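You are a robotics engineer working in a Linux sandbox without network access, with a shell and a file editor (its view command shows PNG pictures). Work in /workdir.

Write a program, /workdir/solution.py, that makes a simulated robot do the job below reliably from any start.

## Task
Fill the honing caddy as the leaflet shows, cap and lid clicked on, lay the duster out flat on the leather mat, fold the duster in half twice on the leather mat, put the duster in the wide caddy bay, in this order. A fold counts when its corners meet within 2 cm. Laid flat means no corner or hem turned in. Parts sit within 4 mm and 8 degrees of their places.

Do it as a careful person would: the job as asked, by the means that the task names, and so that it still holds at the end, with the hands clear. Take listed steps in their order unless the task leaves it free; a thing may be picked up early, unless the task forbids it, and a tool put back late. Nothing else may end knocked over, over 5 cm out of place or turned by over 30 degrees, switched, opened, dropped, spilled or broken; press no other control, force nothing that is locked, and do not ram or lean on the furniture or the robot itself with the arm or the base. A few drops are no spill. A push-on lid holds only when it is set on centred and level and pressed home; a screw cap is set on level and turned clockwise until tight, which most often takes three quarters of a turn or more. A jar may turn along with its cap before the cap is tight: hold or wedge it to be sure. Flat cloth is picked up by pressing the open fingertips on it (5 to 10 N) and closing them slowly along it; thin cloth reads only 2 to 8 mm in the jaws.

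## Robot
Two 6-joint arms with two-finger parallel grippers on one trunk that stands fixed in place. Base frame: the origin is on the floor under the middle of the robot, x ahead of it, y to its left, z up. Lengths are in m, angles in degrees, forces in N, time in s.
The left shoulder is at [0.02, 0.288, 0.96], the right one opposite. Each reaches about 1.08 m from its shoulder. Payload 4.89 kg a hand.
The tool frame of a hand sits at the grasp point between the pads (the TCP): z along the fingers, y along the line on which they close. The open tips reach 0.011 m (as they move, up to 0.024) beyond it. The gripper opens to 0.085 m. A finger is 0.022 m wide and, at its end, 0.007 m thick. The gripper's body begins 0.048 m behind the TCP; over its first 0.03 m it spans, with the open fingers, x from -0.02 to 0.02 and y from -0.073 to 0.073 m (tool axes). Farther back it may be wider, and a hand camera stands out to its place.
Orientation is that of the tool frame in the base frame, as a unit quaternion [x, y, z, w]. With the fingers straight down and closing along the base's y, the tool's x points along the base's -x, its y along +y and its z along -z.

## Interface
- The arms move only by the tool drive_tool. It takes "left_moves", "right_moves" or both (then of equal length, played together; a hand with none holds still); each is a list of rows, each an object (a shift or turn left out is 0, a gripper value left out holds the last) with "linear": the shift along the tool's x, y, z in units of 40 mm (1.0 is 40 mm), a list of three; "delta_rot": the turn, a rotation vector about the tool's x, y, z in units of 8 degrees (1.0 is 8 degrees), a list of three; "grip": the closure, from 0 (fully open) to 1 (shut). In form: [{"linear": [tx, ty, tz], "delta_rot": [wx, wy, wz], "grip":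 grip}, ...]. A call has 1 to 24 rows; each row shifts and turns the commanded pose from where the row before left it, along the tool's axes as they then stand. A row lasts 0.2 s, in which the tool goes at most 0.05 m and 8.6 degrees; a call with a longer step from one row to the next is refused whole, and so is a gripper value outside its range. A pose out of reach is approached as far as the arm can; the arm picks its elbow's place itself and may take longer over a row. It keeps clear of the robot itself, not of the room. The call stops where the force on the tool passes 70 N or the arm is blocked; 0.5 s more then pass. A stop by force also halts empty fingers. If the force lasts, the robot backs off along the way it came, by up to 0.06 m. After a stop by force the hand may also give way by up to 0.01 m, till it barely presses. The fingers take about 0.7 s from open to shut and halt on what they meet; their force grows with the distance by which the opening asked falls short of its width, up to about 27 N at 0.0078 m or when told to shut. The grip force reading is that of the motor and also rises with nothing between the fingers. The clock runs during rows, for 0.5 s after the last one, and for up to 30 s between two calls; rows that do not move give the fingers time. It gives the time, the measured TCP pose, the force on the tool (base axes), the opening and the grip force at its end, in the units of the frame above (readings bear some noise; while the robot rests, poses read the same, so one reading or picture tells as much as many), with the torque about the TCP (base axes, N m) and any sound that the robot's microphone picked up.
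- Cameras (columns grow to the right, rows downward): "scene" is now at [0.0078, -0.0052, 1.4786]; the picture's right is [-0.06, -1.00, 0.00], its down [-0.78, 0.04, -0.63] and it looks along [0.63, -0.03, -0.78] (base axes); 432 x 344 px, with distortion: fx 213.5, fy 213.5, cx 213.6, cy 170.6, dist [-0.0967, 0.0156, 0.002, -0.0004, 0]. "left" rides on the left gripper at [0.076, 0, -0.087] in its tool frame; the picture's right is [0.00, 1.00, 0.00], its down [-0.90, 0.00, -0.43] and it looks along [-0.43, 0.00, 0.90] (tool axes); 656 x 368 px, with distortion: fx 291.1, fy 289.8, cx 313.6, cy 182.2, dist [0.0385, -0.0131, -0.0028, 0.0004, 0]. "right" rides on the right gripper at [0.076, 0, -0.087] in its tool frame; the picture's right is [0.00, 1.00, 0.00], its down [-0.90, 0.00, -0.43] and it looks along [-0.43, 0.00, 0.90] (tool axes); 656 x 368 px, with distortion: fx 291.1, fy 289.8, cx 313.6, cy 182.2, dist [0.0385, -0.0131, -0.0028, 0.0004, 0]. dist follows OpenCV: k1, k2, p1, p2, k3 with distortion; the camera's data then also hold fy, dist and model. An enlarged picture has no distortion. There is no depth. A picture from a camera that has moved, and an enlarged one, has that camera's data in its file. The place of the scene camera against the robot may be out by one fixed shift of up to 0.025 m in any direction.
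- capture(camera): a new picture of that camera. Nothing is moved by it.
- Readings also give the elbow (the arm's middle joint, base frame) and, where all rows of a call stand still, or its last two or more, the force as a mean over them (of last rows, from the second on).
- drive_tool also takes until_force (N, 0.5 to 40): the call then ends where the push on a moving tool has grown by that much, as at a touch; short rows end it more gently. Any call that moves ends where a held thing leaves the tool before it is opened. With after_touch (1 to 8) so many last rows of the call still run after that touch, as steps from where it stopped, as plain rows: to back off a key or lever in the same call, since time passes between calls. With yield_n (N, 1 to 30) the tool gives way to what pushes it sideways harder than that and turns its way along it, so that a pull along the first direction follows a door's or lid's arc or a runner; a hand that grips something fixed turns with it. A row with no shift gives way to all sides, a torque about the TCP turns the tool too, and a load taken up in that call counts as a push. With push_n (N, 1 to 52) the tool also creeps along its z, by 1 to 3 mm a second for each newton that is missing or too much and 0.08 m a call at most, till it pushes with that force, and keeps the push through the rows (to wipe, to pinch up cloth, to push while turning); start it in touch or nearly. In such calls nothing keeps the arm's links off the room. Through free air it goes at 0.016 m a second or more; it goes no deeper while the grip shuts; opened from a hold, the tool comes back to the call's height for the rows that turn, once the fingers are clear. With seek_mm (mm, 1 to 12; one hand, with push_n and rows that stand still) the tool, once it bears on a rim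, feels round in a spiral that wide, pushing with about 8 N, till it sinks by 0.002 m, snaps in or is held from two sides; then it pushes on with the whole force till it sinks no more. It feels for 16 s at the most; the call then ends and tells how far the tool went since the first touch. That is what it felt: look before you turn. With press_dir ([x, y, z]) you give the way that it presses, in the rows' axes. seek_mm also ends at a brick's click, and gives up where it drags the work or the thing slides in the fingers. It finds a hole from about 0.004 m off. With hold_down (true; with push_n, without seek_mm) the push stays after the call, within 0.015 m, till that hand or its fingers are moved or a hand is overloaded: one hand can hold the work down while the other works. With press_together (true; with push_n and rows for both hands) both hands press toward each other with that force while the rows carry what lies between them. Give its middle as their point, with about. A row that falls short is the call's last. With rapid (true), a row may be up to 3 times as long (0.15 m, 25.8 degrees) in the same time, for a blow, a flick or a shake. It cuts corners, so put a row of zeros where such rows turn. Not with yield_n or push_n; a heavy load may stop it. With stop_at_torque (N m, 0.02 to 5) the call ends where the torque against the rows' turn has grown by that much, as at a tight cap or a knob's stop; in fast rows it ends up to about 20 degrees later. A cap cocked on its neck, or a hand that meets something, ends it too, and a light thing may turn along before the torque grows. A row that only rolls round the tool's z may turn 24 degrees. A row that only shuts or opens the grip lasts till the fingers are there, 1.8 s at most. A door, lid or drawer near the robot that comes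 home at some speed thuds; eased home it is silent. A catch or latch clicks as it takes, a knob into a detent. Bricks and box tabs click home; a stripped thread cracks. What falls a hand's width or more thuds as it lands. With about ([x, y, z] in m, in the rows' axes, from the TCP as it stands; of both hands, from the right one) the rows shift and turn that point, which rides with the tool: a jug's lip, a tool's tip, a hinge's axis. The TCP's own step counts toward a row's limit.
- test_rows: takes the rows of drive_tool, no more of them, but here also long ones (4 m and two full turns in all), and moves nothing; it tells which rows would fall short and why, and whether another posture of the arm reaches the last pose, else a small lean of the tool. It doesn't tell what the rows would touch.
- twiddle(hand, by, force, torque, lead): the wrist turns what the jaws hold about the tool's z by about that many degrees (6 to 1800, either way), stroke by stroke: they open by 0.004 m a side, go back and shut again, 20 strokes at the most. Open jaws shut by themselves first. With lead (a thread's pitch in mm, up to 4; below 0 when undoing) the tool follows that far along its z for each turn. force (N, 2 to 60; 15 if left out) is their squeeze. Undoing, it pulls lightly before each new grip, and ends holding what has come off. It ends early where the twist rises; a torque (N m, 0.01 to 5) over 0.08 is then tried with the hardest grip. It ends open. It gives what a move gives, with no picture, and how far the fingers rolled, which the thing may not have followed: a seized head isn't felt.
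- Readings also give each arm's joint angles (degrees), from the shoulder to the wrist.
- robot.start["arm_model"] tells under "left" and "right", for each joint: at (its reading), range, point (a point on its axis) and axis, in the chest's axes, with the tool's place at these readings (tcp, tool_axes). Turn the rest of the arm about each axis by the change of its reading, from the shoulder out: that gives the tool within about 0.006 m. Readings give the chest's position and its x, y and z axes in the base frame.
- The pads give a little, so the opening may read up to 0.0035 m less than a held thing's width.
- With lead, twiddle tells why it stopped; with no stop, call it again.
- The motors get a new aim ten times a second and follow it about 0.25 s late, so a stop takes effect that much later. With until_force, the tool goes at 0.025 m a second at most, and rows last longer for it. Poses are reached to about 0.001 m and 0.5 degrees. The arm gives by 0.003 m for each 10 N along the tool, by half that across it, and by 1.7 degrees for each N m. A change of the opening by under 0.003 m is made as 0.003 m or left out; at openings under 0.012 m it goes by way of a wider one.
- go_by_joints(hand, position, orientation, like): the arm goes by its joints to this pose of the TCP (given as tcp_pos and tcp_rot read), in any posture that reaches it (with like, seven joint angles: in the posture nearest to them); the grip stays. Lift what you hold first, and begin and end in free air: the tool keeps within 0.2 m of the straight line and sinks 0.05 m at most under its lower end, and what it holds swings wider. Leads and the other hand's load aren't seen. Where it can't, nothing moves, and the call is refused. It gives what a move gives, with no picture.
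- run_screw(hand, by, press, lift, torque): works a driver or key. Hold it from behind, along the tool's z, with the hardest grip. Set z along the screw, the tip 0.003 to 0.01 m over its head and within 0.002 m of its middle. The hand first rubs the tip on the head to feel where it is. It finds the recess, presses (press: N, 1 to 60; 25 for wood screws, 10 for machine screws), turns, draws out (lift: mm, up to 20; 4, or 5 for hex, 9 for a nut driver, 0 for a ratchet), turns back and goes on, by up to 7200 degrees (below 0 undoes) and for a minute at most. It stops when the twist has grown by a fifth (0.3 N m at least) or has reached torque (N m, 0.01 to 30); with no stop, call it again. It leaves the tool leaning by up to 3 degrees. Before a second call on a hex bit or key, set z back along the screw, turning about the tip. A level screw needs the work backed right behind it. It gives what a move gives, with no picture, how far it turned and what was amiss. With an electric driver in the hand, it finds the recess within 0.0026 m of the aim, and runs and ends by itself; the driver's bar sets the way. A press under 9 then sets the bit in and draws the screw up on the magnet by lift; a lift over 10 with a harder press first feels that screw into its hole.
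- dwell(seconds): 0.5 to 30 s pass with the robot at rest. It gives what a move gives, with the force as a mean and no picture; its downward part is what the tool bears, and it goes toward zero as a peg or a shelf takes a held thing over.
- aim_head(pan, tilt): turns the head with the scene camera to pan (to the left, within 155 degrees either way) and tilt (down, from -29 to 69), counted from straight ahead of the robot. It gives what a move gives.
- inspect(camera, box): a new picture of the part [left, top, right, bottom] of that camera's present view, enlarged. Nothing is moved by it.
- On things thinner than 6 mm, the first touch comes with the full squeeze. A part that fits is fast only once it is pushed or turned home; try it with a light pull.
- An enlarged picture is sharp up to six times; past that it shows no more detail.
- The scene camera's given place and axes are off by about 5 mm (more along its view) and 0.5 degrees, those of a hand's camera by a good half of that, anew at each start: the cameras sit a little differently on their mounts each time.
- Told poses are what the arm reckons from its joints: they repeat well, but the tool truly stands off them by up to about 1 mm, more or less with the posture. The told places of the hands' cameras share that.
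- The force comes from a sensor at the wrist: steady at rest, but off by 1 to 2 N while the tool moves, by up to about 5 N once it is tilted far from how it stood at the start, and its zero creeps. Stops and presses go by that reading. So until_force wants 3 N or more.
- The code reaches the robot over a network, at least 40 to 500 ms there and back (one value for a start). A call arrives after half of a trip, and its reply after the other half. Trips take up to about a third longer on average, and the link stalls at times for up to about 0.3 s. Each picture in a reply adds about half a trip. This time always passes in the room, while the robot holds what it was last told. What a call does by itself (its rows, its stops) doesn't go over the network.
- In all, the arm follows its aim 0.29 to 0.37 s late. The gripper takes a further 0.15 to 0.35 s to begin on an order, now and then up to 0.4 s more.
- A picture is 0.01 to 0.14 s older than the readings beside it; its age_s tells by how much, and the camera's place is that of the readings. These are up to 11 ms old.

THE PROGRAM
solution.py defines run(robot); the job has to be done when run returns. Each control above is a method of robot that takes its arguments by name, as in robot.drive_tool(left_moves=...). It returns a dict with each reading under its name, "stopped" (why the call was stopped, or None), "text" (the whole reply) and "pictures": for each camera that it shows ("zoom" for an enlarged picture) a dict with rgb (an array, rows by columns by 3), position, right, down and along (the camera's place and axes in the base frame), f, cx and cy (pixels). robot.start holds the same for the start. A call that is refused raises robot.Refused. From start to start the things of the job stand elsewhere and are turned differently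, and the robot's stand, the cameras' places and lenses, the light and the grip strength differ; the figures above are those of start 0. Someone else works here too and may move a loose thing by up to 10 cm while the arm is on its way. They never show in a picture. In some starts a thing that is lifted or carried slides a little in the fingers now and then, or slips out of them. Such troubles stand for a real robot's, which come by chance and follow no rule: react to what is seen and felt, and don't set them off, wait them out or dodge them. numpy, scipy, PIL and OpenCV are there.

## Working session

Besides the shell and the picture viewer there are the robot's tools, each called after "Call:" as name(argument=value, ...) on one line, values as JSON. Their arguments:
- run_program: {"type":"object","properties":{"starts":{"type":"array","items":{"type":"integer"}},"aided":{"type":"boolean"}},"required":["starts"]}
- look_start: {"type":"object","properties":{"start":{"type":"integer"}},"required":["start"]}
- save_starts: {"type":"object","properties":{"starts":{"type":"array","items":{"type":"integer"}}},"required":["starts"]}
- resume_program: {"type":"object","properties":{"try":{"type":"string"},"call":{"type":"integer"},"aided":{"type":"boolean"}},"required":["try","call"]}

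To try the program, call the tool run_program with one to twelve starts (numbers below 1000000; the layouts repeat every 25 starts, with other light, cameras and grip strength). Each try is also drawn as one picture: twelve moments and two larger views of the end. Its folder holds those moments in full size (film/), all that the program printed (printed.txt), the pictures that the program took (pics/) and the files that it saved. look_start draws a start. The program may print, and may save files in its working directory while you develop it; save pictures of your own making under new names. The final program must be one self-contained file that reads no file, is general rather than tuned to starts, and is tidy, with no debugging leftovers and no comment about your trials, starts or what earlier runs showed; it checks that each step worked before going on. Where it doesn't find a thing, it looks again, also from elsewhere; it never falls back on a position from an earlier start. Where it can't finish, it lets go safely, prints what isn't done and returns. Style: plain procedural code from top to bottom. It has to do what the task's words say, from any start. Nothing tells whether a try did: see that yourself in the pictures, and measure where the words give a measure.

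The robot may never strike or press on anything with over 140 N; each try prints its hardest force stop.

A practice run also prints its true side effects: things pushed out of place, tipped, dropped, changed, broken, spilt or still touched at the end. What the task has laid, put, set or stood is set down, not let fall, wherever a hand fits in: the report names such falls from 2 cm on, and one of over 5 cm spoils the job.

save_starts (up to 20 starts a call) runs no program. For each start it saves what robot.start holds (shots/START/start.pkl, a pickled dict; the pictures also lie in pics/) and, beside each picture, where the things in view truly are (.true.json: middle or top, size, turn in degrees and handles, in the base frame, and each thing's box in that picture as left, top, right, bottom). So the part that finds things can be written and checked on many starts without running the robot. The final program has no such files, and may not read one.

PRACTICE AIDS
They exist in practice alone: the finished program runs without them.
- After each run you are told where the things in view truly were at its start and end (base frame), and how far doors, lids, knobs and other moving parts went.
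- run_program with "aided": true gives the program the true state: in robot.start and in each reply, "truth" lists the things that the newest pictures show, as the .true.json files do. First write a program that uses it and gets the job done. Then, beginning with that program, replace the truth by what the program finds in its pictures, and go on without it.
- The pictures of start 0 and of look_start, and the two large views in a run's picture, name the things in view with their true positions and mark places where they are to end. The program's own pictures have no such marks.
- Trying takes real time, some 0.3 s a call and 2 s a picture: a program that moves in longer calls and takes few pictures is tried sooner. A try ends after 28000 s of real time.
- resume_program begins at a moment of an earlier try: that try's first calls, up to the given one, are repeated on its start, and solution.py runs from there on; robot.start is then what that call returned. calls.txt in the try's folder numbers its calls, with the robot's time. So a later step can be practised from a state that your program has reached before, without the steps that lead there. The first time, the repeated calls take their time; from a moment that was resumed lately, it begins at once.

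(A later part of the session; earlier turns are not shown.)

```bash
cd /workdir && cat src/a_kin.py src/b_move.py src/e_things.py src/z_run.py
```

```text
import functools
import itertools

import cv2
import numpy as np
from scipy import ndimage, optimize, spatial
from scipy.spatial.transform import Rotation

UP = np.array([0.0, 0.0, 1.0])
MIRROR = np.diag([1.0, -1.0, 1.0, 1.0])


# ---------------------------------------------------------------- geometry

def unit(v):
    v = np.asarray(v, float)
    return v / np.maximum(np.linalg.norm(v, axis=-1, keepdims=True), 1e-12)


def norm(v):
    return np.linalg.norm(v, axis=-1)


def wrap(degrees, period=360.0):
    return (degrees + period / 2) % period - period / 2


def heading(degrees):
    return np.array([np.cos(np.radians(degrees)), np.sin(np.radians(degrees)), 0.0])


def bearing(v):
    return float(np.degrees(np.arctan2(v[1], v[0])))


def pose(place=(0, 0, 0), axes=np.eye(3)):
    T = np.eye(4)
    T[:3, :3], T[:3, 3] = axes, place
    return T


def turn(axis, degrees):
    return Rotation.from_rotvec(unit(axis) * np.radians(degrees)).as_matrix()


def inverse(T):
    return pose(-T[:3, :3].T @ T[:3, 3], T[:3, :3].T)


def apply(T, points):
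    return np.asarray(points, float) @ T[:3, :3].T + T[:3, 3]


def shifted(T, by):
    return pose(T[:3, 3] + by, T[:3, :3])


def turn_between(A, B):
    """The rotation vector, in degrees and in A's axes, that takes pose A to pose B."""
    return np.degrees(Rotation.from_matrix(A[:3, :3].T @ B[:3, :3]).as_rotvec())


def blend(A, B, share):
    spin = Rotation.from_rotvec(np.radians(turn_between(A, B)) * share).as_matrix()
    return pose(A[:3, 3] + share * (B[:3, 3] - A[:3, 3]), A[:3, :3] @ spin)


def tool_axes(z, x):
    """Tool axes with the fingers along z and the camera on the side nearest to x."""
    z = unit(z)
    y = unit(np.cross(z, x))
    return np.column_stack([np.cross(y, z), y, z])


# ---------------------------------------------------------------- the arms

ARM_BASE = np.array([0.06, -0.42, 0.96])
UPPER_ARM, FOREARM, WRIST_SIDE, WRIST_LINK, HAND_LENGTH = 0.425, 0.392, 0.134, 0.1, 0.242
JOINT_LOW = np.array([-170, -95, 5, -66, 15, -172])
JOINT_HIGH = np.array([170, 112, 160, 270, 165, 172])


def solve_arm(hand, T, spare=3.0):
    """The six joint angles for a tool pose, or None where it is out of reach."""
    if hand == "left":
        T = MIRROR @ T @ MIRROR
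    z = T[:3, 2]
    wrist = T[:3, 3] - HAND_LENGTH * z - ARM_BASE
    span = np.hypot(wrist[0], wrist[1])
    if span < WRIST_SIDE + 0.05:
        return None
    pan = np.arctan2(wrist[1], wrist[0]) - np.arcsin(WRIST_SIDE / span)
    out, side = np.array([np.cos(pan), np.sin(pan), 0]), np.array([-np.sin(pan), np.cos(pan), 0])
    pitch = np.arctan2(-z @ out, -z[2])
    link = np.cos(pitch) * out - np.sin(pitch) * UP
    knuckle = wrist - WRIST_LINK * link
    a, b = knuckle @ out, knuckle[2]
    cosine = (a * a + b * b - UPPER_ARM ** 2 - FOREARM ** 2) / (2 * UPPER_ARM * FOREARM)
    if abs(cosine) > 1:
        return None
    bend = np.arccos(cosine)
    lift = np.arctan2(a, b) - np.arctan2(FOREARM * np.sin(bend), UPPER_ARM + FOREARM * cosine)
    roll = np.arctan2(link @ T[:3, 1], -link @ T[:3, 0])
    joints = np.degrees([pan, lift, bend, lift + bend - pitch, np.arccos(np.clip(z @ side, -1, 1)), roll])
    if np.any(joints < JOINT_LOW + spare) or np.any(joints > JOINT_HIGH - spare):
        return None
    return joints


def place_arm(hand, joints):
    """The tool pose for six joint angles, and balls (x, y, z, radius) that fill the arm's links."""
    pan, lift, bend, nod, swing, roll = np.radians(joints)
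    out, side = np.array([np.cos(pan), np.sin(pan), 0]), np.array([-np.sin(pan), np.cos(pan), 0])
    pitch = lift + bend - nod
    link, below = np.cos(pitch) * out - np.sin(pitch) * UP, -np.sin(pitch) * out - np.cos(pitch) * UP
    elbow = UPPER_ARM * (np.sin(lift) * out + np.cos(lift) * UP)
    cuff = elbow + FOREARM * (np.sin(lift + bend) * out + np.cos(lift + bend) * UP)
    knuckle = cuff + WRIST_SIDE * side
    wrist = knuckle + WRIST_LINK * link
    z = np.cos(swing) * side + np.sin(swing) * below
    across = np.sin(swing) * side - np.cos(swing) * below
    x, y = np.sin(roll) * across - np.cos(roll) * link, np.cos(roll) * across + np.sin(roll) * link
    T = pose(ARM_BASE + wrist + HAND_LENGTH * z, np.column_stack([x, y, z]))
    links = [(elbow + 0.16 * side, elbow, 0.07, 3), (elbow, cuff, 0.05, 8), (cuff - 0.025 * side, knuckle, 0.05, 6),
             (knuckle - 0.025 * link, wrist, 0.05, 5), (wrist - 0.025 * z, wrist + 0.07 * z, 0.048, 4)]
    balls = np.vstack([np.column_stack([ARM_BASE + a + np.arange(n)[:, None] / (n - 1) * (b - a), np.full(n, radius)])
                       for a, b, radius, n in links])
    if hand == "left":
        return MIRROR @ T @ MIRROR, balls * [1, -1, 1, 1]
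    return T, balls


def tip_reach(opening):
    """How far the fingertips stand beyond the TCP at this opening."""
    return np.sqrt(0.0571 ** 2 - (opening / 2 - 0.0054) ** 2) - 0.0327


@functools.lru_cache(maxsize=None)
def gripper_balls(opening):
    """Balls (x, y, z, radius) that outline the gripper and its camera, in the tool frame."""
    half, tip = 500 * opening, 1000 * tip_reach(opening)
    finger = [(x, half + y, tip - z, 0) for x in (-11, -4, 4, 11) for y in (0.5, 7) for z in (0.5, 9, 18, 27, 36)]
    finger += [(x, half + 12.5, tip - z, 0) for x in (-7, 0, 7) for z in (8, 17, 26, 35)]
    joint, heel, crank = (half + 7, tip - 43), (half + 25, tip - 50), (55 + half / 5, -64 - half / 2)
    for a, b, width, n in ((joint, heel, 9, 3), (joint, (13, -77), 13, 6), (heel, crank, 8, 6)):
        finger += [(x, y, z, 6.5) for y, z in np.linspace(a, b, n) for x in (-width, 0, width)]
    body = [(0, y, z, 16) for y, z in ((-12, -63), (12, -63), (-26, -80), (0, -80), (26, -80), (-44, -78), (44, -78))]
    body += [(0, 0, -122, 40), (0, 0, -148, 40), (81, 0, -99, 21), (54, 0, -113, 9)]
    return np.vstack([finger, np.array(finger) * [1, -1, 1, 1], body]) / 1000


def moved_balls(T, balls):
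    return np.column_stack([apply(T, balls[:, :3]), balls[:, 3]])


def block(T, low, high, is_round=False):
    """A solid: the box between two corners in frame T, or the upright cylinder that fits into it."""
    low, high = np.array(low, float), np.array(high, float)
    return inverse(T @ pose((low + high) / 2)), (high - low) / 2, is_round


def stack_solids(solids):
    return tuple(np.array(column) for column in zip(*solids))


def distances(solids, points):
    """How far each point is from the nearest solid; below zero inside."""
    frames, halves, is_round = solids
    q = np.abs(points @ frames[:, :3, :3].transpose(0, 2, 1) + frames[:, None, :3, 3])
    q[is_round, :, 0] = np.hypot(q[is_round, :, 0], q[is_round, :, 1])
    q[is_round, :, 1] = 0
    q -= halves[:, None]
    return (norm(np.maximum(q, 0)) + np.minimum(q.max(-1), 0)).min(0)


def distance_to(solids, balls):
    return float((distances(solids, balls[:, :3]) - balls[:, 3]).min())


def distance_between(balls, others):
    return float((spatial.distance.cdist(balls[:, :3], others[:, :3]) - balls[:, 3:] - others[:, 3]).min())


# ---------------------------------------------------------------- moving

def note(job, reply):
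    job["now"] = reply
    job["heard"].append(reply["text"].lower())
    return reply


def tcp(job, hand):
    now = job["now"]
    return pose(now[hand + "_tcp_pos"], Rotation.from_quat(now[hand + "_tcp_rot"]).as_matrix())


def gap(job, hand):
    return job["now"][hand + "_finger_gap"]


def force(job, hand):
    return np.array(job["now"][hand + "_contact_force"])


def closure(opening):
    return float(np.clip(1 - opening / 0.085, 0, 1))


def row_between(A, B):
    return {"linear": (A[:3, :3].T @ (B[:3, 3] - A[:3, 3]) / 0.04).tolist(),
            "delta_rot": (turn_between(A, B) / 8).tolist()}


def drive(job, paths, step=0.04, spin=8.0, openings=None, rest=0, **options):
    """Takes each hand through its list of poses in straight lines; tells why it stopped early."""
    last = {hand: tcp(job, hand) for hand in paths}
    rows = {hand: [] for hand in paths}
    for goals in zip(*paths.values()):
        goals = dict(zip(paths, goals))
        count = int(max(1, *(np.ceil(max(norm(T[:3, 3] - last[hand][:3, 3]) / step,
                                         norm(turn_between(last[hand], T)) / spin))
                             for hand, T in goals.items())))
        for hand, T in goals.items():
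            stops = [blend(last[hand], T, k / count) for k in range(count + 1)]
            rows[hand] += [row_between(A, B) for A, B in zip(stops, stops[1:])]
        last = goals
    for hand in paths:
        rows[hand] += [{"linear": [0, 0, 0]} for _ in range(rest)]
        if openings and hand in openings:
            rows[hand][0]["grip"] = closure(openings[hand])
    for first in range(0, len(rows[hand]), 24):
        moves = {hand + "_moves": rows[hand][first:first + 24] for hand in paths}
        reply = note(job, job["robot"].drive_tool(**moves, **options))
        if reply["stopped"]:
            return reply["stopped"]
    return None


def grip(job, hand, opening):
    note(job, job["robot"].drive_tool(**{hand + "_moves": [{"grip": closure(opening)}, {"linear": [0, 0, 0]}]}))
    return gap(job, hand)


def joints_of(job, hand):
    return np.delete(np.array(job["now"][hand + "_joint angles"], float), 2)


def other(hand):
    return "left" if hand == "right" else "right"


def arm_balls(hand, joints, opening):
    T, links = place_arm(hand, joints)
    return np.vstack([links, moved_balls(T, gripper_balls(round(opening, 3)))])


def sweep(stops):
    """Joint angles in small steps through a list of postures."""
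    legs = [np.linspace(a, b, 2 + int(np.max(np.abs(b - a) / [2.5, 2.5, 5, 6, 6, 8])))[1:] for a, b in zip(stops, stops[1:])]
    return np.vstack(legs)


def find_route(job, hand, goal, opening, solids, load=None):
    """Tool poses that lead to the goal clear of the room, the things and the other arm, or None."""
    here, there = joints_of(job, hand), solve_arm(hand, goal, spare=0)
    if there is None:
        return None
    mate = arm_balls(other(hand), joints_of(job, other(hand)), gap(job, other(hand)))
    mate = mate[mate[:, 3] > 0.005]

    def room(joints):
        balls = arm_balls(hand, joints, opening)
        if load is not None:
            balls = np.vstack([balls, moved_balls(place_arm(hand, joints)[0], load)])
        return min(distance_to(solids, balls), distance_between(balls[::2], mate) - 0.01)

    lifts = np.multiply.outer(sorted(itertools.product((0, 3, 7, 13, 21), repeat=2), key=sum), [0, -1.3, 0.6, -0.7, 0, 0])
    swerves = np.random.default_rng(0).normal(0, (8, 8, 10, 15, 10, 25), (80, 2, 6)) * np.linspace(0.2, 1.5, 80)[:, None, None]
    ends = min(room(here), room(there))
    best, best_path = min(0.002, ends - 0.002), None
    for first, last in lifts if load is not None else [*lifts, *swerves + np.outer((0.2, -0.2), there - here)]:
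        path = sweep([here, here + first, there + last, there])
        if np.any(path < JOINT_LOW - 3) or np.any(path > JOINT_HIGH + 3):
            continue
        least = np.inf
        for joints in path[np.argsort(np.arange(len(path)) % 4, kind="stable")]:
            least = min(least, room(joints))
            if least <= best:
                break
        if least > best:
            best, best_path = least, path
        if best > min(0.02, ends - 0.002) and best_path is not None:
            break
    if best_path is None:
        return None
    return [place_arm(hand, joints)[0] for joints in best_path[:-1]] + [goal]


def thinned(start, path, step, spin):
    """The path redrawn as poses that lie one full row apart."""
    path = [start] + path
    lengths = [max(norm(B[:3, 3] - A[:3, 3]) / step, norm(turn_between(A, B)) / spin, 1e-6) for A, B in zip(path, path[1:])]
    marks = np.concatenate([[0], np.cumsum(lengths)])
    places = np.interp(np.linspace(0, marks[-1], int(marks[-1]) + 2)[1:-1], marks, np.arange(len(path)))
    return [blend(path[int(k)], path[int(k) + 1], k % 1) for k in places] + [path[-1]]


def travel(job, hand, goal, opening=None, load=None, ignore=(), rest=1):
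    """Takes a hand through free air to the goal; tells whether it got there."""
    width = gap(job, hand) if opening is None else opening
    path = find_route(job, hand, goal, width, obstacles(job, ignore), load)
    if path is None:
        return False
    pace = 1.0 if load is not None else 1.8
    path = thinned(tcp(job, hand), path, 0.046 * pace, 8.0 * pace)
    drive(job, {hand: path}, step=0.049 * pace, spin=8.5 * pace, rest=rest, rapid=pace > 1,
          openings=None if opening is None else {hand: opening})
    return norm(tcp(job, hand)[:3, 3] - goal[:3, 3]) < 0.008 and norm(turn_between(tcp(job, hand), goal)) < 4


# ---------------------------------------------------------------- the things (sizes in mm)

def bar(x, y, low, high):
    return np.array(list(itertools.product((-x, x), (-y, y), (low, high)))) / 1000


def bevelled(x, y, high, edge=0.9):
    return np.vstack([bar(x - a, y - b, c, high - c) for a, b, c in edge * (1 - np.eye(3))])


def lathe(*rings):
    return np.array([radius * heading(angle) + z * UP for radius, z in rings for angle in range(0, 360, 8)]) / 1000


def shape(kind, pieces, solids):
    """Pieces are convex, coloured and meant for seeing; solids (half x, half y, low, high, round) for keeping clear."""
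    solids = [(x / 1000, y / 1000, low / 1000, high / 1000, is_round) for x, y, low, high, is_round in solids]
    hull = np.vstack([1000 * (lathe((x, low), (x, high)) if is_round else bar(x, y, low, high))
                      for x, y, low, high, is_round in solids])
    return {"kind": kind, "pieces": pieces, "solids": solids, "hull": hull, "round": solids[0][4],
            "height": hull[:, 2].max(), "middle": hull[:, 2].max() / 2 * UP, "span": norm(np.ptp(hull, axis=0))}


GRADES = {"coarse": "grey", "medium": "orange", "fine": "white"}
SHAPES = {
    "mat": shape("mat", [(bar(153, 153, 0, 3), "leather")], [(153, 153, 0, 3, False)]),
    "caddy": shape("caddy", [(bar(175, 105, 0, 30), "wood")], [(175, 105, 0, 30, False)]),
    **{grade + " bench stone": shape("bench stone", [(bevelled(50, 7, 42), colour)], [(50, 7, 0, 42, False)])
       for grade, colour in GRADES.items()},
    **{grade + " slip stone": shape("slip stone", [(bevelled(6.5, 6.5, 75), colour)], [(6.5, 6.5, 0, 75, False)])
       for grade, colour in GRADES.items()},
    "brush": shape("brush", [(bevelled(6.5, 6.5, 75), "green"), (lathe((6.3, 88), (7, 108)), "yellow")],
                   [(6.5, 6.5, 0, 108, False)]),
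    "bottle": shape("bottle", [(lathe((22, 0), (22, 60), (7.7, 76)), "yellow white"),
                               (lathe((5.2, 80), (5.2, 91), (2.2, 100)), "white")],
                    [(22, 22, 0, 62, True), (15, 15, 62, 70, True), (8, 8, 70, 80, True), (5, 5, 80, 100, True)]),
    "pot": shape("pot", [(lathe((21, 0), (22, 1), (22, 39), (19.3, 47.5)), "steel label paste"),
                         (lathe((18, 47.5)), "paste"), (lathe((22.2, 22.5), (22.2, 38.5)), "label")],
                 [(22, 22, 0, 39, True), (20.4, 20.4, 39, 47.5, True)]),
    "cap": shape("cap", [(lathe((9, 0), (9, 21), (7, 28)), "red")], [(9, 9, 0, 28, True)]),
    "lid": shape("lid", [(lathe((23.5, 0), (23.5, 11), (22, 13)), "blue")], [(23.5, 23.5, 0, 13, True)]),
}

# Where each part belongs, in the leaflet's order: what takes it, and the place of its foot there.
SEATS = {
    "coarse bench stone": ("caddy", (97.4, -24.1, 8)),
    "medium bench stone": ("caddy", (97.4, -55.1, 8)),
    "fine bench stone": ("caddy", (97.4, -86.1, 8)),
    "fine slip stone": ("caddy", (116.5, 16.9, 8)),
    "medium slip stone": ("caddy", (79.5, 16.9, 8)),
    "coarse slip stone": ("caddy", (42.5, 16.9, 8)),
    "brush": ("caddy", (153.5, 16.9, 8)),
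    "pot": ("caddy", (130.3, 70.8, 8)),
    "bottle": ("caddy", (56.8, 70.8, 8)),
    "lid": ("pot", (0, 0, 40.5)),
    "cap": ("bottle", (0, 0, 79.5)),
}
DOTS = np.array([(42.5, 34, 30), (79.5, 34, 30), (116.5, 34, 30),
                 (161.4, -24.1, 30), (161.4, -55.1, 30), (161.4, -86.1, 30)]) / 1000
BENCH_HEIGHT = 0.74

# The workplace, from the middle of the mat: along the bench, toward the wall, up (m).
BENCH_TOP = ((-0.213, -0.363, -0.1), (1.3, 0.26, 0))
FREE_TOP = ((-0.22, -0.37, 0), (0.88, 0.25, 0))
FURNITURE = [BENCH_TOP, ((-1, 0.27, -1), (2, 0.5, 1.5)), ((-1, 0.22, 0.45), (2, 0.5, 0.58)),
             ((0.17, 0.01, -0.1), (0.62, 0.26, 0.015)),
             ((0.17, 0.04, 0), (1.3, 0.26, 0.07)), ((0.17, 0.075, 0), (1.3, 0.26, 0.14)),
             ((0.17, 0.11, 0), (1.3, 0.26, 0.21)), ((0.17, 0.145, 0), (1.3, 0.26, 0.28)),
             ((0.755, -0.245, 0), (0.815, -0.085, 0.022)), ((0.88, -0.3, 0), (1.3, 0.26, 0.35))]


def solids_of(name, T):
    return [block(T, (-x, -y, low), (x, y, high), is_round) for x, y, low, high, is_round in SHAPES[name]["solids"]]


def things_as_solids(job, ignore=()):
    return [solid for name, T in job["things"].items() if name not in ignore for solid in solids_of(name, T)]


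def obstacles(job, ignore=()):
    room = [block(job["bench"], low, high) for low, high in FURNITURE]
    return stack_solids(room + things_as_solids(job, ignore) + ([] if "duster" in ignore else job["heap"]))


def within(T, box, points, spare=0.0):
    q = apply(inverse(T), points)[..., :2]
    return np.all((q > np.array(box[0][:2]) - spare) & (q < np.array(box[1][:2]) + spare), axis=-1)


def resting(name, axes, spot):
    """The pose of a thing with these axes that lies on the spot with its middle above it."""
    middle, low = axes @ SHAPES[name]["middle"], (SHAPES[name]["hull"] @ axes[2]).min()
    return pose(np.array(spot) - [middle[0], middle[1], low], axes)


def ways_to_lie(name):
    """The ways a thing can lie on a level top, the usual one first."""
    upright, over, side, end = np.eye(3), turn([1, 0, 0], 180), turn([1, 0, 0], 90), turn([0, 1, 0], 90)
    return {"bench stone": [upright, side, end], "slip stone": [side, upright], "brush": [side, upright],
            "bottle": [upright, side], "pot": [upright, side], "cap": [upright, side],
            }.get(SHAPES[name]["kind"], [upright])


# ---------------------------------------------------------------- the job

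def new_job(robot):
    return {"robot": robot, "now": robot.start, "things": {}, "seated": [], "heap": [], "paint": {}, "heard": [],
            "mount error": {camera: np.eye(4) for camera in ("left", "right", "scene")}}


def run(robot):
    job = new_job(robot)
    if not get_to_know(job):
        print("Not done: the caddy and the mat weren't found.")
    elif not fill_caddy(job):
        print("Not done:", ", ".join(name for name in SEATS if name not in job["seated"]))
```

```bash
cd /workdir && cat dev/hook.py dev/clothlib.py dev/cloth2.py; cat dev/t_side2.py dev/t_reach.py; cat tools/build.sh tools/seq.py tools/pic.py tools/ed.py
```

```text
# ---- development hooks
import pickle, time, sys, traceback
np.set_printoptions(suppress=True, precision=1, linewidth=200)
_t0 = time.time(); _depth = [0]; _R = []
def log(*a):
    with open('log.txt', 'a') as f: print('#%d' % (_R[0].n if _R else 0), ' ' * _depth[0] + ' '.join(str(x) for x in a), file=f)
def mm(v): return (np.array(v) * 1000).round(1)
class Spy:
    def __init__(self, robot):
        self.r = robot; self.start = robot.start; self.Refused = robot.Refused; self.truth = {}; self.n = 0; self.see(robot.start); _R[:] = [self]
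        if len(self.start.get('pictures') or {}) < 3:
            self.start = dict(robot.dwell(seconds=0.5)); self.start['pictures'] = {c: robot.capture(camera=c)['pictures'][c] for c in ('scene', 'left', 'right')}
    def see(self, reply):
        for t in reply.get('truth') or []: self.truth[t['name']] = t
    def __getattr__(self, name):
        def call(**k):
            self.n += 1
            r = getattr(self.r, name)(**k); self.see(r)
            extra = [l for l in r['text'].split('\n') if l and not l.startswith(('time', 'left_', 'right_', 'chest', 'head', 'left joints', 'right joints', 'taken')) and 'times; it has' not in l]
            extra = ' | '.join(extra).replace("the force on the tool changed by as much as was asked; the commanded pose now lies on the row's line, as far along as the tool got", 'touch').replace('; the commanded pose is now the measured one', '')[:250]
            if name != 'inspect':
                hs = [h for h in ('left', 'right') if h + '_moves' in k]
                log('.', r.get('time'), {a: b for a, b in k.items() if 'moves' not in a and b}, *['%s%d %s F%s g%.1f' % (h[0], len(k[h + '_moves']), mm(r[h + '_tcp_pos']), np.array(r[h + '_contact_force']), 1000 * r[h + '_finger_gap']) for h in hs], ('!! ' + extra) if extra else '')
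            return r
        return call
_look = look
def look(job, camera, points=None, margin=1.1):
    v = _look(job, camera, points, margin)
    r = job['robot']; v['n'] = r.n
    with open('views.pkl', 'ab') as f:
        pickle.dump(dict({k: x for k, x in v.items() if k in ('camera', 'f', 'centre', 'told', 'pose', 'hands', 'n', 'paint')}, truth=dict(r.truth), by=[sys._getframe(k).f_code.co_name for k in (1, 2)],
                         job={k: (dict(x) if isinstance(x, dict) else x) for k, x in job.items() if k not in ('robot', 'now', 'heard')}, now={k: x for k, x in job['now'].items() if k not in ('pictures', 'truth', 'arm_model')}), f)
    return v
def traced(name, show=None):
    if name not in globals(): return
    f = globals()[name]
    def g(*a, **k):
        if show is None: log('>', name, *[x for x in a if isinstance(x, str)])
        _depth[0] += 1; t = time.process_time()
        try: r = f(*a, **k)
        finally: _depth[0] -= 1
        try: log('<', name, show(r, *a, **k) if show else (r if isinstance(r, (bool, np.bool_, str, type(None))) else 'ok'), '(%.0fs cpu)' % (time.process_time() - t) if time.process_time() - t > 2 else '')
        except Exception as e: log('< show failed', name, repr(e))
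        return r
    globals()[name] = g
def _tl(T): j = solve_arm('right', T, 0); return '%d/b%d/r%d' % (np.degrees(np.arccos(-T[2, 2].clip(-1, 1))) + .5, j[2], j[5])
def _d(A, B): return '%s %s' % (mm(B[:3, 3] - A[:3, 3]), A[:3, :3] @ turn_between(A, B))
for _n in ('seat_part', 'take', 'insert', 'press_on', 'set_down', 'swing_caddy', 'fetch_early', 'survey', 'find_bench', 'get_to_know', 'find_caddy', 'put_aside', 'check_seat', 'check_caddy', 'lay_out', 'fold', 'stow', 'spread'): traced(_n)
traced('plan_step', lambda r, *a: r[0] and '%s cost %.1f %s -> %s' % (r[1], r[0]['cost'], _tl(r[0]['from'] @ r[0]['grasp']), _tl(r[0]['to'] @ r[0]['grasp'])))
_NAMES = {'brush': 'brass wire brush', 'bottle': 'honing oil bottle', 'pot': 'polishing paste pot', 'cap': 'nozzle cap', 'lid': 'paste pot lid', 'caddy': 'honing caddy', 'mat': 'leather mat'}
def _off(job, name, T):
    t = job['robot'].truth.get(_NAMES.get(name, name))
    return 'TRUE off %s tilt %s' % (mm(t['centre'] - apply(T, SHAPES[name]['middle'])), t['tilt']) if t else ''
traced('held_as_seen', lambda r, job, view, name, held: _d(held, r) + _off(job, name, tcp(job, 'right') @ held))
_has = held_as_seen
def held_as_seen(job, view, name, held):
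    with open('held.pkl', 'ab') as f: pickle.dump((view['n'], name, held), f)
    return _has(job, view, name, held)
traced('caddy_by_dots', lambda r, job, view, c, *a: '%d dots %s' % (r[1], _d(c @ pose(DOTS.mean(0)), r[0] @ pose(DOTS.mean(0)))))
traced('calibrate', lambda r, *a: '%s z %.1f' % (_d(np.eye(4), r[0]), r[1][2, 3] * 1000))
traced('find_parts', lambda r, job, *a: 'missing %s' % [n for n in SEATS if n not in job['things']])
_fit = fit
def fit(job, views, name, T, *a, **k):
    r = _fit(job, views, name, T, *a, **k); by = sys._getframe(1).f_code.co_name
    if by not in ('search', 'find_parts'): log('fit', by, name, _d(T, r[0]), 'match %.2f seen %.2f' % r[1:])
    return r
_travel = travel
def travel(*a, **k):
    r = _travel(*a, **k)
    if not r: log('!! travel failed', a[1], mm(a[2][:3, 3]))
    return r
_run = run
def run(robot):
    robot = Spy(robot)
    try: (globals().get('experiment') or _run)(robot)
    except Exception: print(traceback.format_exc()[-700:]); log(traceback.format_exc())
    print('calls', robot.n, 'real', round(time.time() - _t0), 'cpu', round(time.process_time()))

U, V = np.eye(3)[:2]
def own(job): return apply(inverse(job['bench']), job['robot'].truth['duster']['own_corners'])
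def state(job, tag=''):
    if 'duster' not in job['robot'].truth: return log('CLOTH', tag)
    d = job['robot'].truth['duster']; c = own(job)
    log('CLOTH', tag, str(mm(c).round().astype(int).tolist()).replace(' ', ''), 'sides', mm(norm(c - np.roll(c, -1, 0))).round().astype(int), d['lies_open'], 'top', mm(d['top_z'] - .743), 'real', round(time.time() - _t0))
def jaws(job, hand): return look(job, hand, apply(tcp(job, hand), box_corners((0, 0, .03), (.02, .09, .05))))
def resumed(robot):
    job = new_job(robot); job.update(pickle.loads(SNAP)); return job
def after(name, then):
    f = globals()[name]
    def g(*a, **k):
        r = f(*a, **k); then(r, *a); return r
    globals()[name] = g
def before(name, first):
    f = globals()[name]
    def g(*a, **k):
        first(*a); return f(*a, **k)
    globals()[name] = g
after('see_cloth', lambda r, job, *a: state(job, 'area %.2f %s' % (share_shown(r), mm(sides_of(cloth_square(r))).ravel().round().astype(int)) if r else 'NOT SEEN'))
after('pinch', lambda r, job, poses, *a: log('PINCH', mm(r), *['%s %.1f' % (h[0], 1000 * gap(job, h)) for h in poses]))
after('pinch', lambda r, job, poses, *a: (jaws(job, 'right'), state(job, 'pinched')))
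after('plan_lay', lambda r, job, *a: log('PLAN', r and ('%+d' % r['toward'], r['drop'], {h: mm(fingertips(job, p[0])).round().tolist() for h, p in r['paths'].items()})))
before('trail', lambda job, *a: fingertips(job, tcp(job, 'right'))[2] > .05 and (look(job, 'scene', apply(job['bench'], box_corners((0, 0, .12), (.12, .15, .12)))), state(job, 'hang')))
before('smooth_out', lambda job, *a: (jaws(job, 'right'), jaws(job, 'left'), state(job, 'down')))
before('unpinch', lambda job, *a: (jaws(job, 'right'), state(job, 'down')))
for _n in ('lay', 'stretch', 'fold_once', 'fold_again', 'draw_top'): traced(_n)
def xy(job, tag):
    c = own(job)[:, :2]; log('CLOTH XY', tag, mm([norm(c[a] - c[b]) for a, b in ((0, 1), (1, 2), (2, 3), (3, 0), (0, 2), (1, 3))]).round().astype(int))
def side_look(job, points):
    for s in ((-.9, 0, -1),): go_and_look(job, 'right', apply(job['bench'], points), .25, job['bench'][:3, :3] @ s)
def experiment(robot):
    job = new_job(robot); get_to_know(job)
    cloth = lay_out(job)
    if not cloth or share_shown(cloth) < .92: return
    c = own(job); tops = sorted(np.argsort(c[:, 0])[2:], key=lambda k: c[k, 1]); lows = sorted(np.argsort(c[:, 0])[:2], key=lambda k: c[k, 1]); log('CLOTH layers', tops[0], *lows, tops[1])
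    if not fold_once(job, cloth_square(cloth)): return
    cloth = see_cloth(job); xy(job, 'fold1')
    for t, l, s in zip(tops, lows, (1, -1)):
        c = own(job)
        if .008 < c[l, 0] - c[t, 0] < .05: draw_top(job, c[t] + (-.02, .025 * s, 0), (c[l] - c[t]) * (1, 0, 0)); cloth = see_cloth(job); xy(job, 'drawn')
    if not fold_again(job, cloth): return
    cloth = see_cloth(job); xy(job, 'fold2'); side_look(job, cloth['rim']); c = own(job); by = (c[tops[0]] + c[lows[0]]) / 2 - c[tops[1]]
    if .01 < norm(by[:2]) < .04: draw_top(job, c[tops[1]] - (.02, .02, 0), by); cloth = see_cloth(job); xy(job, 'drawn')
    stow(job, cloth)
    for s in (-.2, .2): go_and_look(job, 'right', apply(job['things']['caddy'], box_corners(BAY, (.1, .1, .01))), .3, job['bench'][:3, :3] @ (s, .15, -1))
    state(job, 'end'); xy(job, 'stowed')
import sys; sys.path.insert(0,'/workdir/tools')
from data import *
globals().update(lib())
ims=[]
for a,n,own,t,c in pickle.load(open('/tmp/clouts.pkl','rb')):
    if share_shown(c)<.8: continue
    sq=cloth_square(c); k=.72
    sh=c['shade'].mean(0); sh=sh-np.median(sh[c['area']]); im=np.clip(128+300*sh,0,255)*c['area']; im=cv2.cvtColor(cv2.resize(im[130:430,130:430][::-1].astype(np.uint8),None,fx=k,fy=k,interpolation=cv2.INTER_AREA),cv2.COLOR_GRAY2BGR)
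    P=c['origin']+flat(np.dstack(np.meshgrid(*[np.arange(560)/1000]*2))); depth=ndimage.distance_transform_edt(c['area'])
    cr=creases(c)
    ring=[sq[0,0],sq[1,0],sq[1,1],sq[0,1]]
    for A,B in zip(ring,ring[1:]+ring[:1]):
        w=unit(B-A); nn=leftward(w); L=norm(B-A); r=c['rim']; s=(r-A)@w; d=(r-A)@nn; m=(s>.008)&(s<L-.008)&(d<np.minimum(s,L-s))
        S,D=(P-A)@w,(P-A)@nn; band=(depth>5)&(depth<30)&(D<np.minimum(S,L-S)); edge=(depth>1.5)&(depth<12)&(D<np.minimum(S,L-S))
        p=((A+B)/2+nn*.05)*1000
        cv2.putText(im,'%d %d %d'%(1000*np.ptp(d[m]),1e4*cr[band].mean(),100*np.sqrt((sh[edge]**2).mean())),(int((p[0]+150)*k)-28,int((150-p[1])*k)+4),0,.38,(0,255,255),1)
    cv2.putText(im,'%s #%d %.2f/%.2f h%d'%(a[9:],n,share_shown(c),t['lies_open'],1000*(t['top_z']-.743)),(2,10),0,.38,(255,255,255),1); ims.append(im)
ims=ims[::1][:63]
while len(ims)%7: ims.append(0*ims[0])
cv2.imwrite('/workdir/pics/m1.png',np.vstack([np.hstack(ims[k:k+7]) for k in range(0,len(ims),7)]))
import sys; sys.path.insert(0,'/workdir/tools')
from layouts import truth
from data import *
globals().update(lib())
JOBS=[]
for s in range(25):
    T=truth(s); B=pose(np.array(T['leather mat']['top'])-.003*UP,turn(UP,-45)); c=T['honing caddy']
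    job={'bench':B,'things':{'mat':B,'caddy':pose(np.array(c['centre'])-.015*UP,turn(UP,c['yaw']))},'heap':[]}
    for n in SEATS: job['things'][n]=seat_of(job,n)
    JOBS.append(job)
if __name__=='__main__':
  for name,stops in (('neat',[(0,.21,.7),(-0.17, 0.18, 0.5), (-0.16, 0.15, 0.5), (-0.03, 0.045, 1.0), (0.033, 0.025, 1.3), (0.028, 0.011, 1.3)]),('rough',[(0,.26,.7),(0.13, 0.24, 1.0), (0.12, 0.19, 1.0), (-0.01, 0.07, 0.7), (-0.1, 0.02, 0.5)]),('fold',[(0,.003,0),(0.02, 0.115, 0.2), (0.09, 0.115, 0.5), (0.04, 0.075, 0.7), (-0.04, 0.012, 1.2)])):
    for sp in (.15,.18,.21,.23): print(name,sp,[sum(is_clear(j,abreast(j,[s],sp),.03) for j in JOBS) for s in stops])
#!/bin/bash
# build.sh [dev files...] ; no args = clean
cd /workdir; cat src/*.py "$@" > solution.py; python -c "
import ast;exec(compile(open('solution.py').read(),'s','exec'),{})"; python -m pyflakes solution.py 2>/dev/null | grep -v redefinition | head
import sys; sys.path.insert(0,'/workdir/tools')
from data import *
globals().update(lib())
# seq.py px_per_mm run... : one row of top views (2nd of each see_cloth pair) per run; label = action that led to it
k=float(sys.argv[1]); rows=[]; R=int(os.environ.get('R',165)); lo,hi=map(int,os.environ.get('N','1,12').split(','))
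for a in sys.argv[2:]:
    vs=[v for v in load('/workdir/runs/'+a) if 'see_cloth' in v['by']]; vs=[v for v,w in zip(vs,vs[1:]+[{'n':1e9}]) if w['n']-v['n']>2]
    L=[(int(l.split()[0][1:]),l) for l in open('/workdir/runs/%s/log.txt'%a) if l[0]=='#']; ims=[]; last=0
    for v in vs:
        lab=' '.join((l.split("'")[1]+l.split(',')[1] if 'PLAN (' in l else l.split('<')[1].split()[0][:9]+('!' if 'False' in l else '') if '<' in l and any(w in l for w in('stretch','fold','stow','lay False','toss')) else '') for n,l in L if last<=n<v['n']).split(); last=v['n']
        B=v['job']['bench']; g=flat(np.dstack(np.meshgrid(np.arange(-R,R,1/k),np.arange(R,-R,-1/k)))/1000,.004)
        im=sample(v['rgb'].astype(np.float32),project(v,apply(B,g)))[:,:,::-1]; im=np.clip(im*215/np.percentile(im[...,2],97),0,255).astype(np.uint8).copy()
        if 'duster' in v['truth']:
            for j,p in enumerate(apply(inverse(B),v['truth']['duster']['own_corners'])*1000): cv2.circle(im,(int((p[0]+R)*k),int((R-p[1])*k)),3,[(0,0,255),(255,0,0),(0,255,0),(255,255,255)][j],1)
        cv2.putText(im,'%s #%d %s'%(a[9:],v['n'],' '.join(lab)),(2,10),0,.38,(255,255,255),1); ims.append(im)
    rows.append(ims[lo:hi] if hi else ims[lo:])
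n=max(map(len,rows)); cv2.imwrite('/workdir/pics/m1.png',np.vstack([np.hstack(r+[0*im]*(n-len(r))) for r in rows]))
import sys; sys.path.insert(0,'/workdir/tools')
from data import *
# pic.py cols height run sel... ; sel = call number or name of the calling function
os.system("rm -f /workdir/pics/m1.png"); ims=[]; c,H=int(sys.argv[1]),int(sys.argv[2]); W=H*16//9+2
for a in sys.argv[3:]:
    if a[0]=='0' and '_' in a or 'start' in a: vs=load('/workdir/runs/'+a); run=a; continue
    for v in vs:
        if str(v['n']) in a.split(',') or set(a.split(','))&set(v['by']) or a=='all':
            im=v['rgb'][:,:,::-1]; im=cv2.resize(im,(int(im.shape[1]*H/im.shape[0]),H),interpolation=cv2.INTER_AREA); im=np.pad(im,((0,0),(0,W-im.shape[1]),(0,0)))
            cv2.putText(im,'%s #%d'%(run[4:],v['n']),(3,13),0,.45,(255,255,255),1); ims.append(im)
while len(ims)%c: ims.append(0*ims[0])
cv2.imwrite('/workdir/pics/m1.png',np.vstack([np.hstack(ims[k:k+c]) for k in range(0,len(ims),c)]))
def sub(f,a,b):
    f='/workdir/'+f; s=open(f).read(); assert s.count(a)==1,(f,a,s.count(a)); open(f,'w').write(s.replace(a,b))
def between(f,a,b,new):
    f='/workdir/'+f; s=open(f).read(); i=s.index(a); j=s.index(b,i) if b else len(s); open(f,'w').write(s[:i]+new+s[j:])
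```

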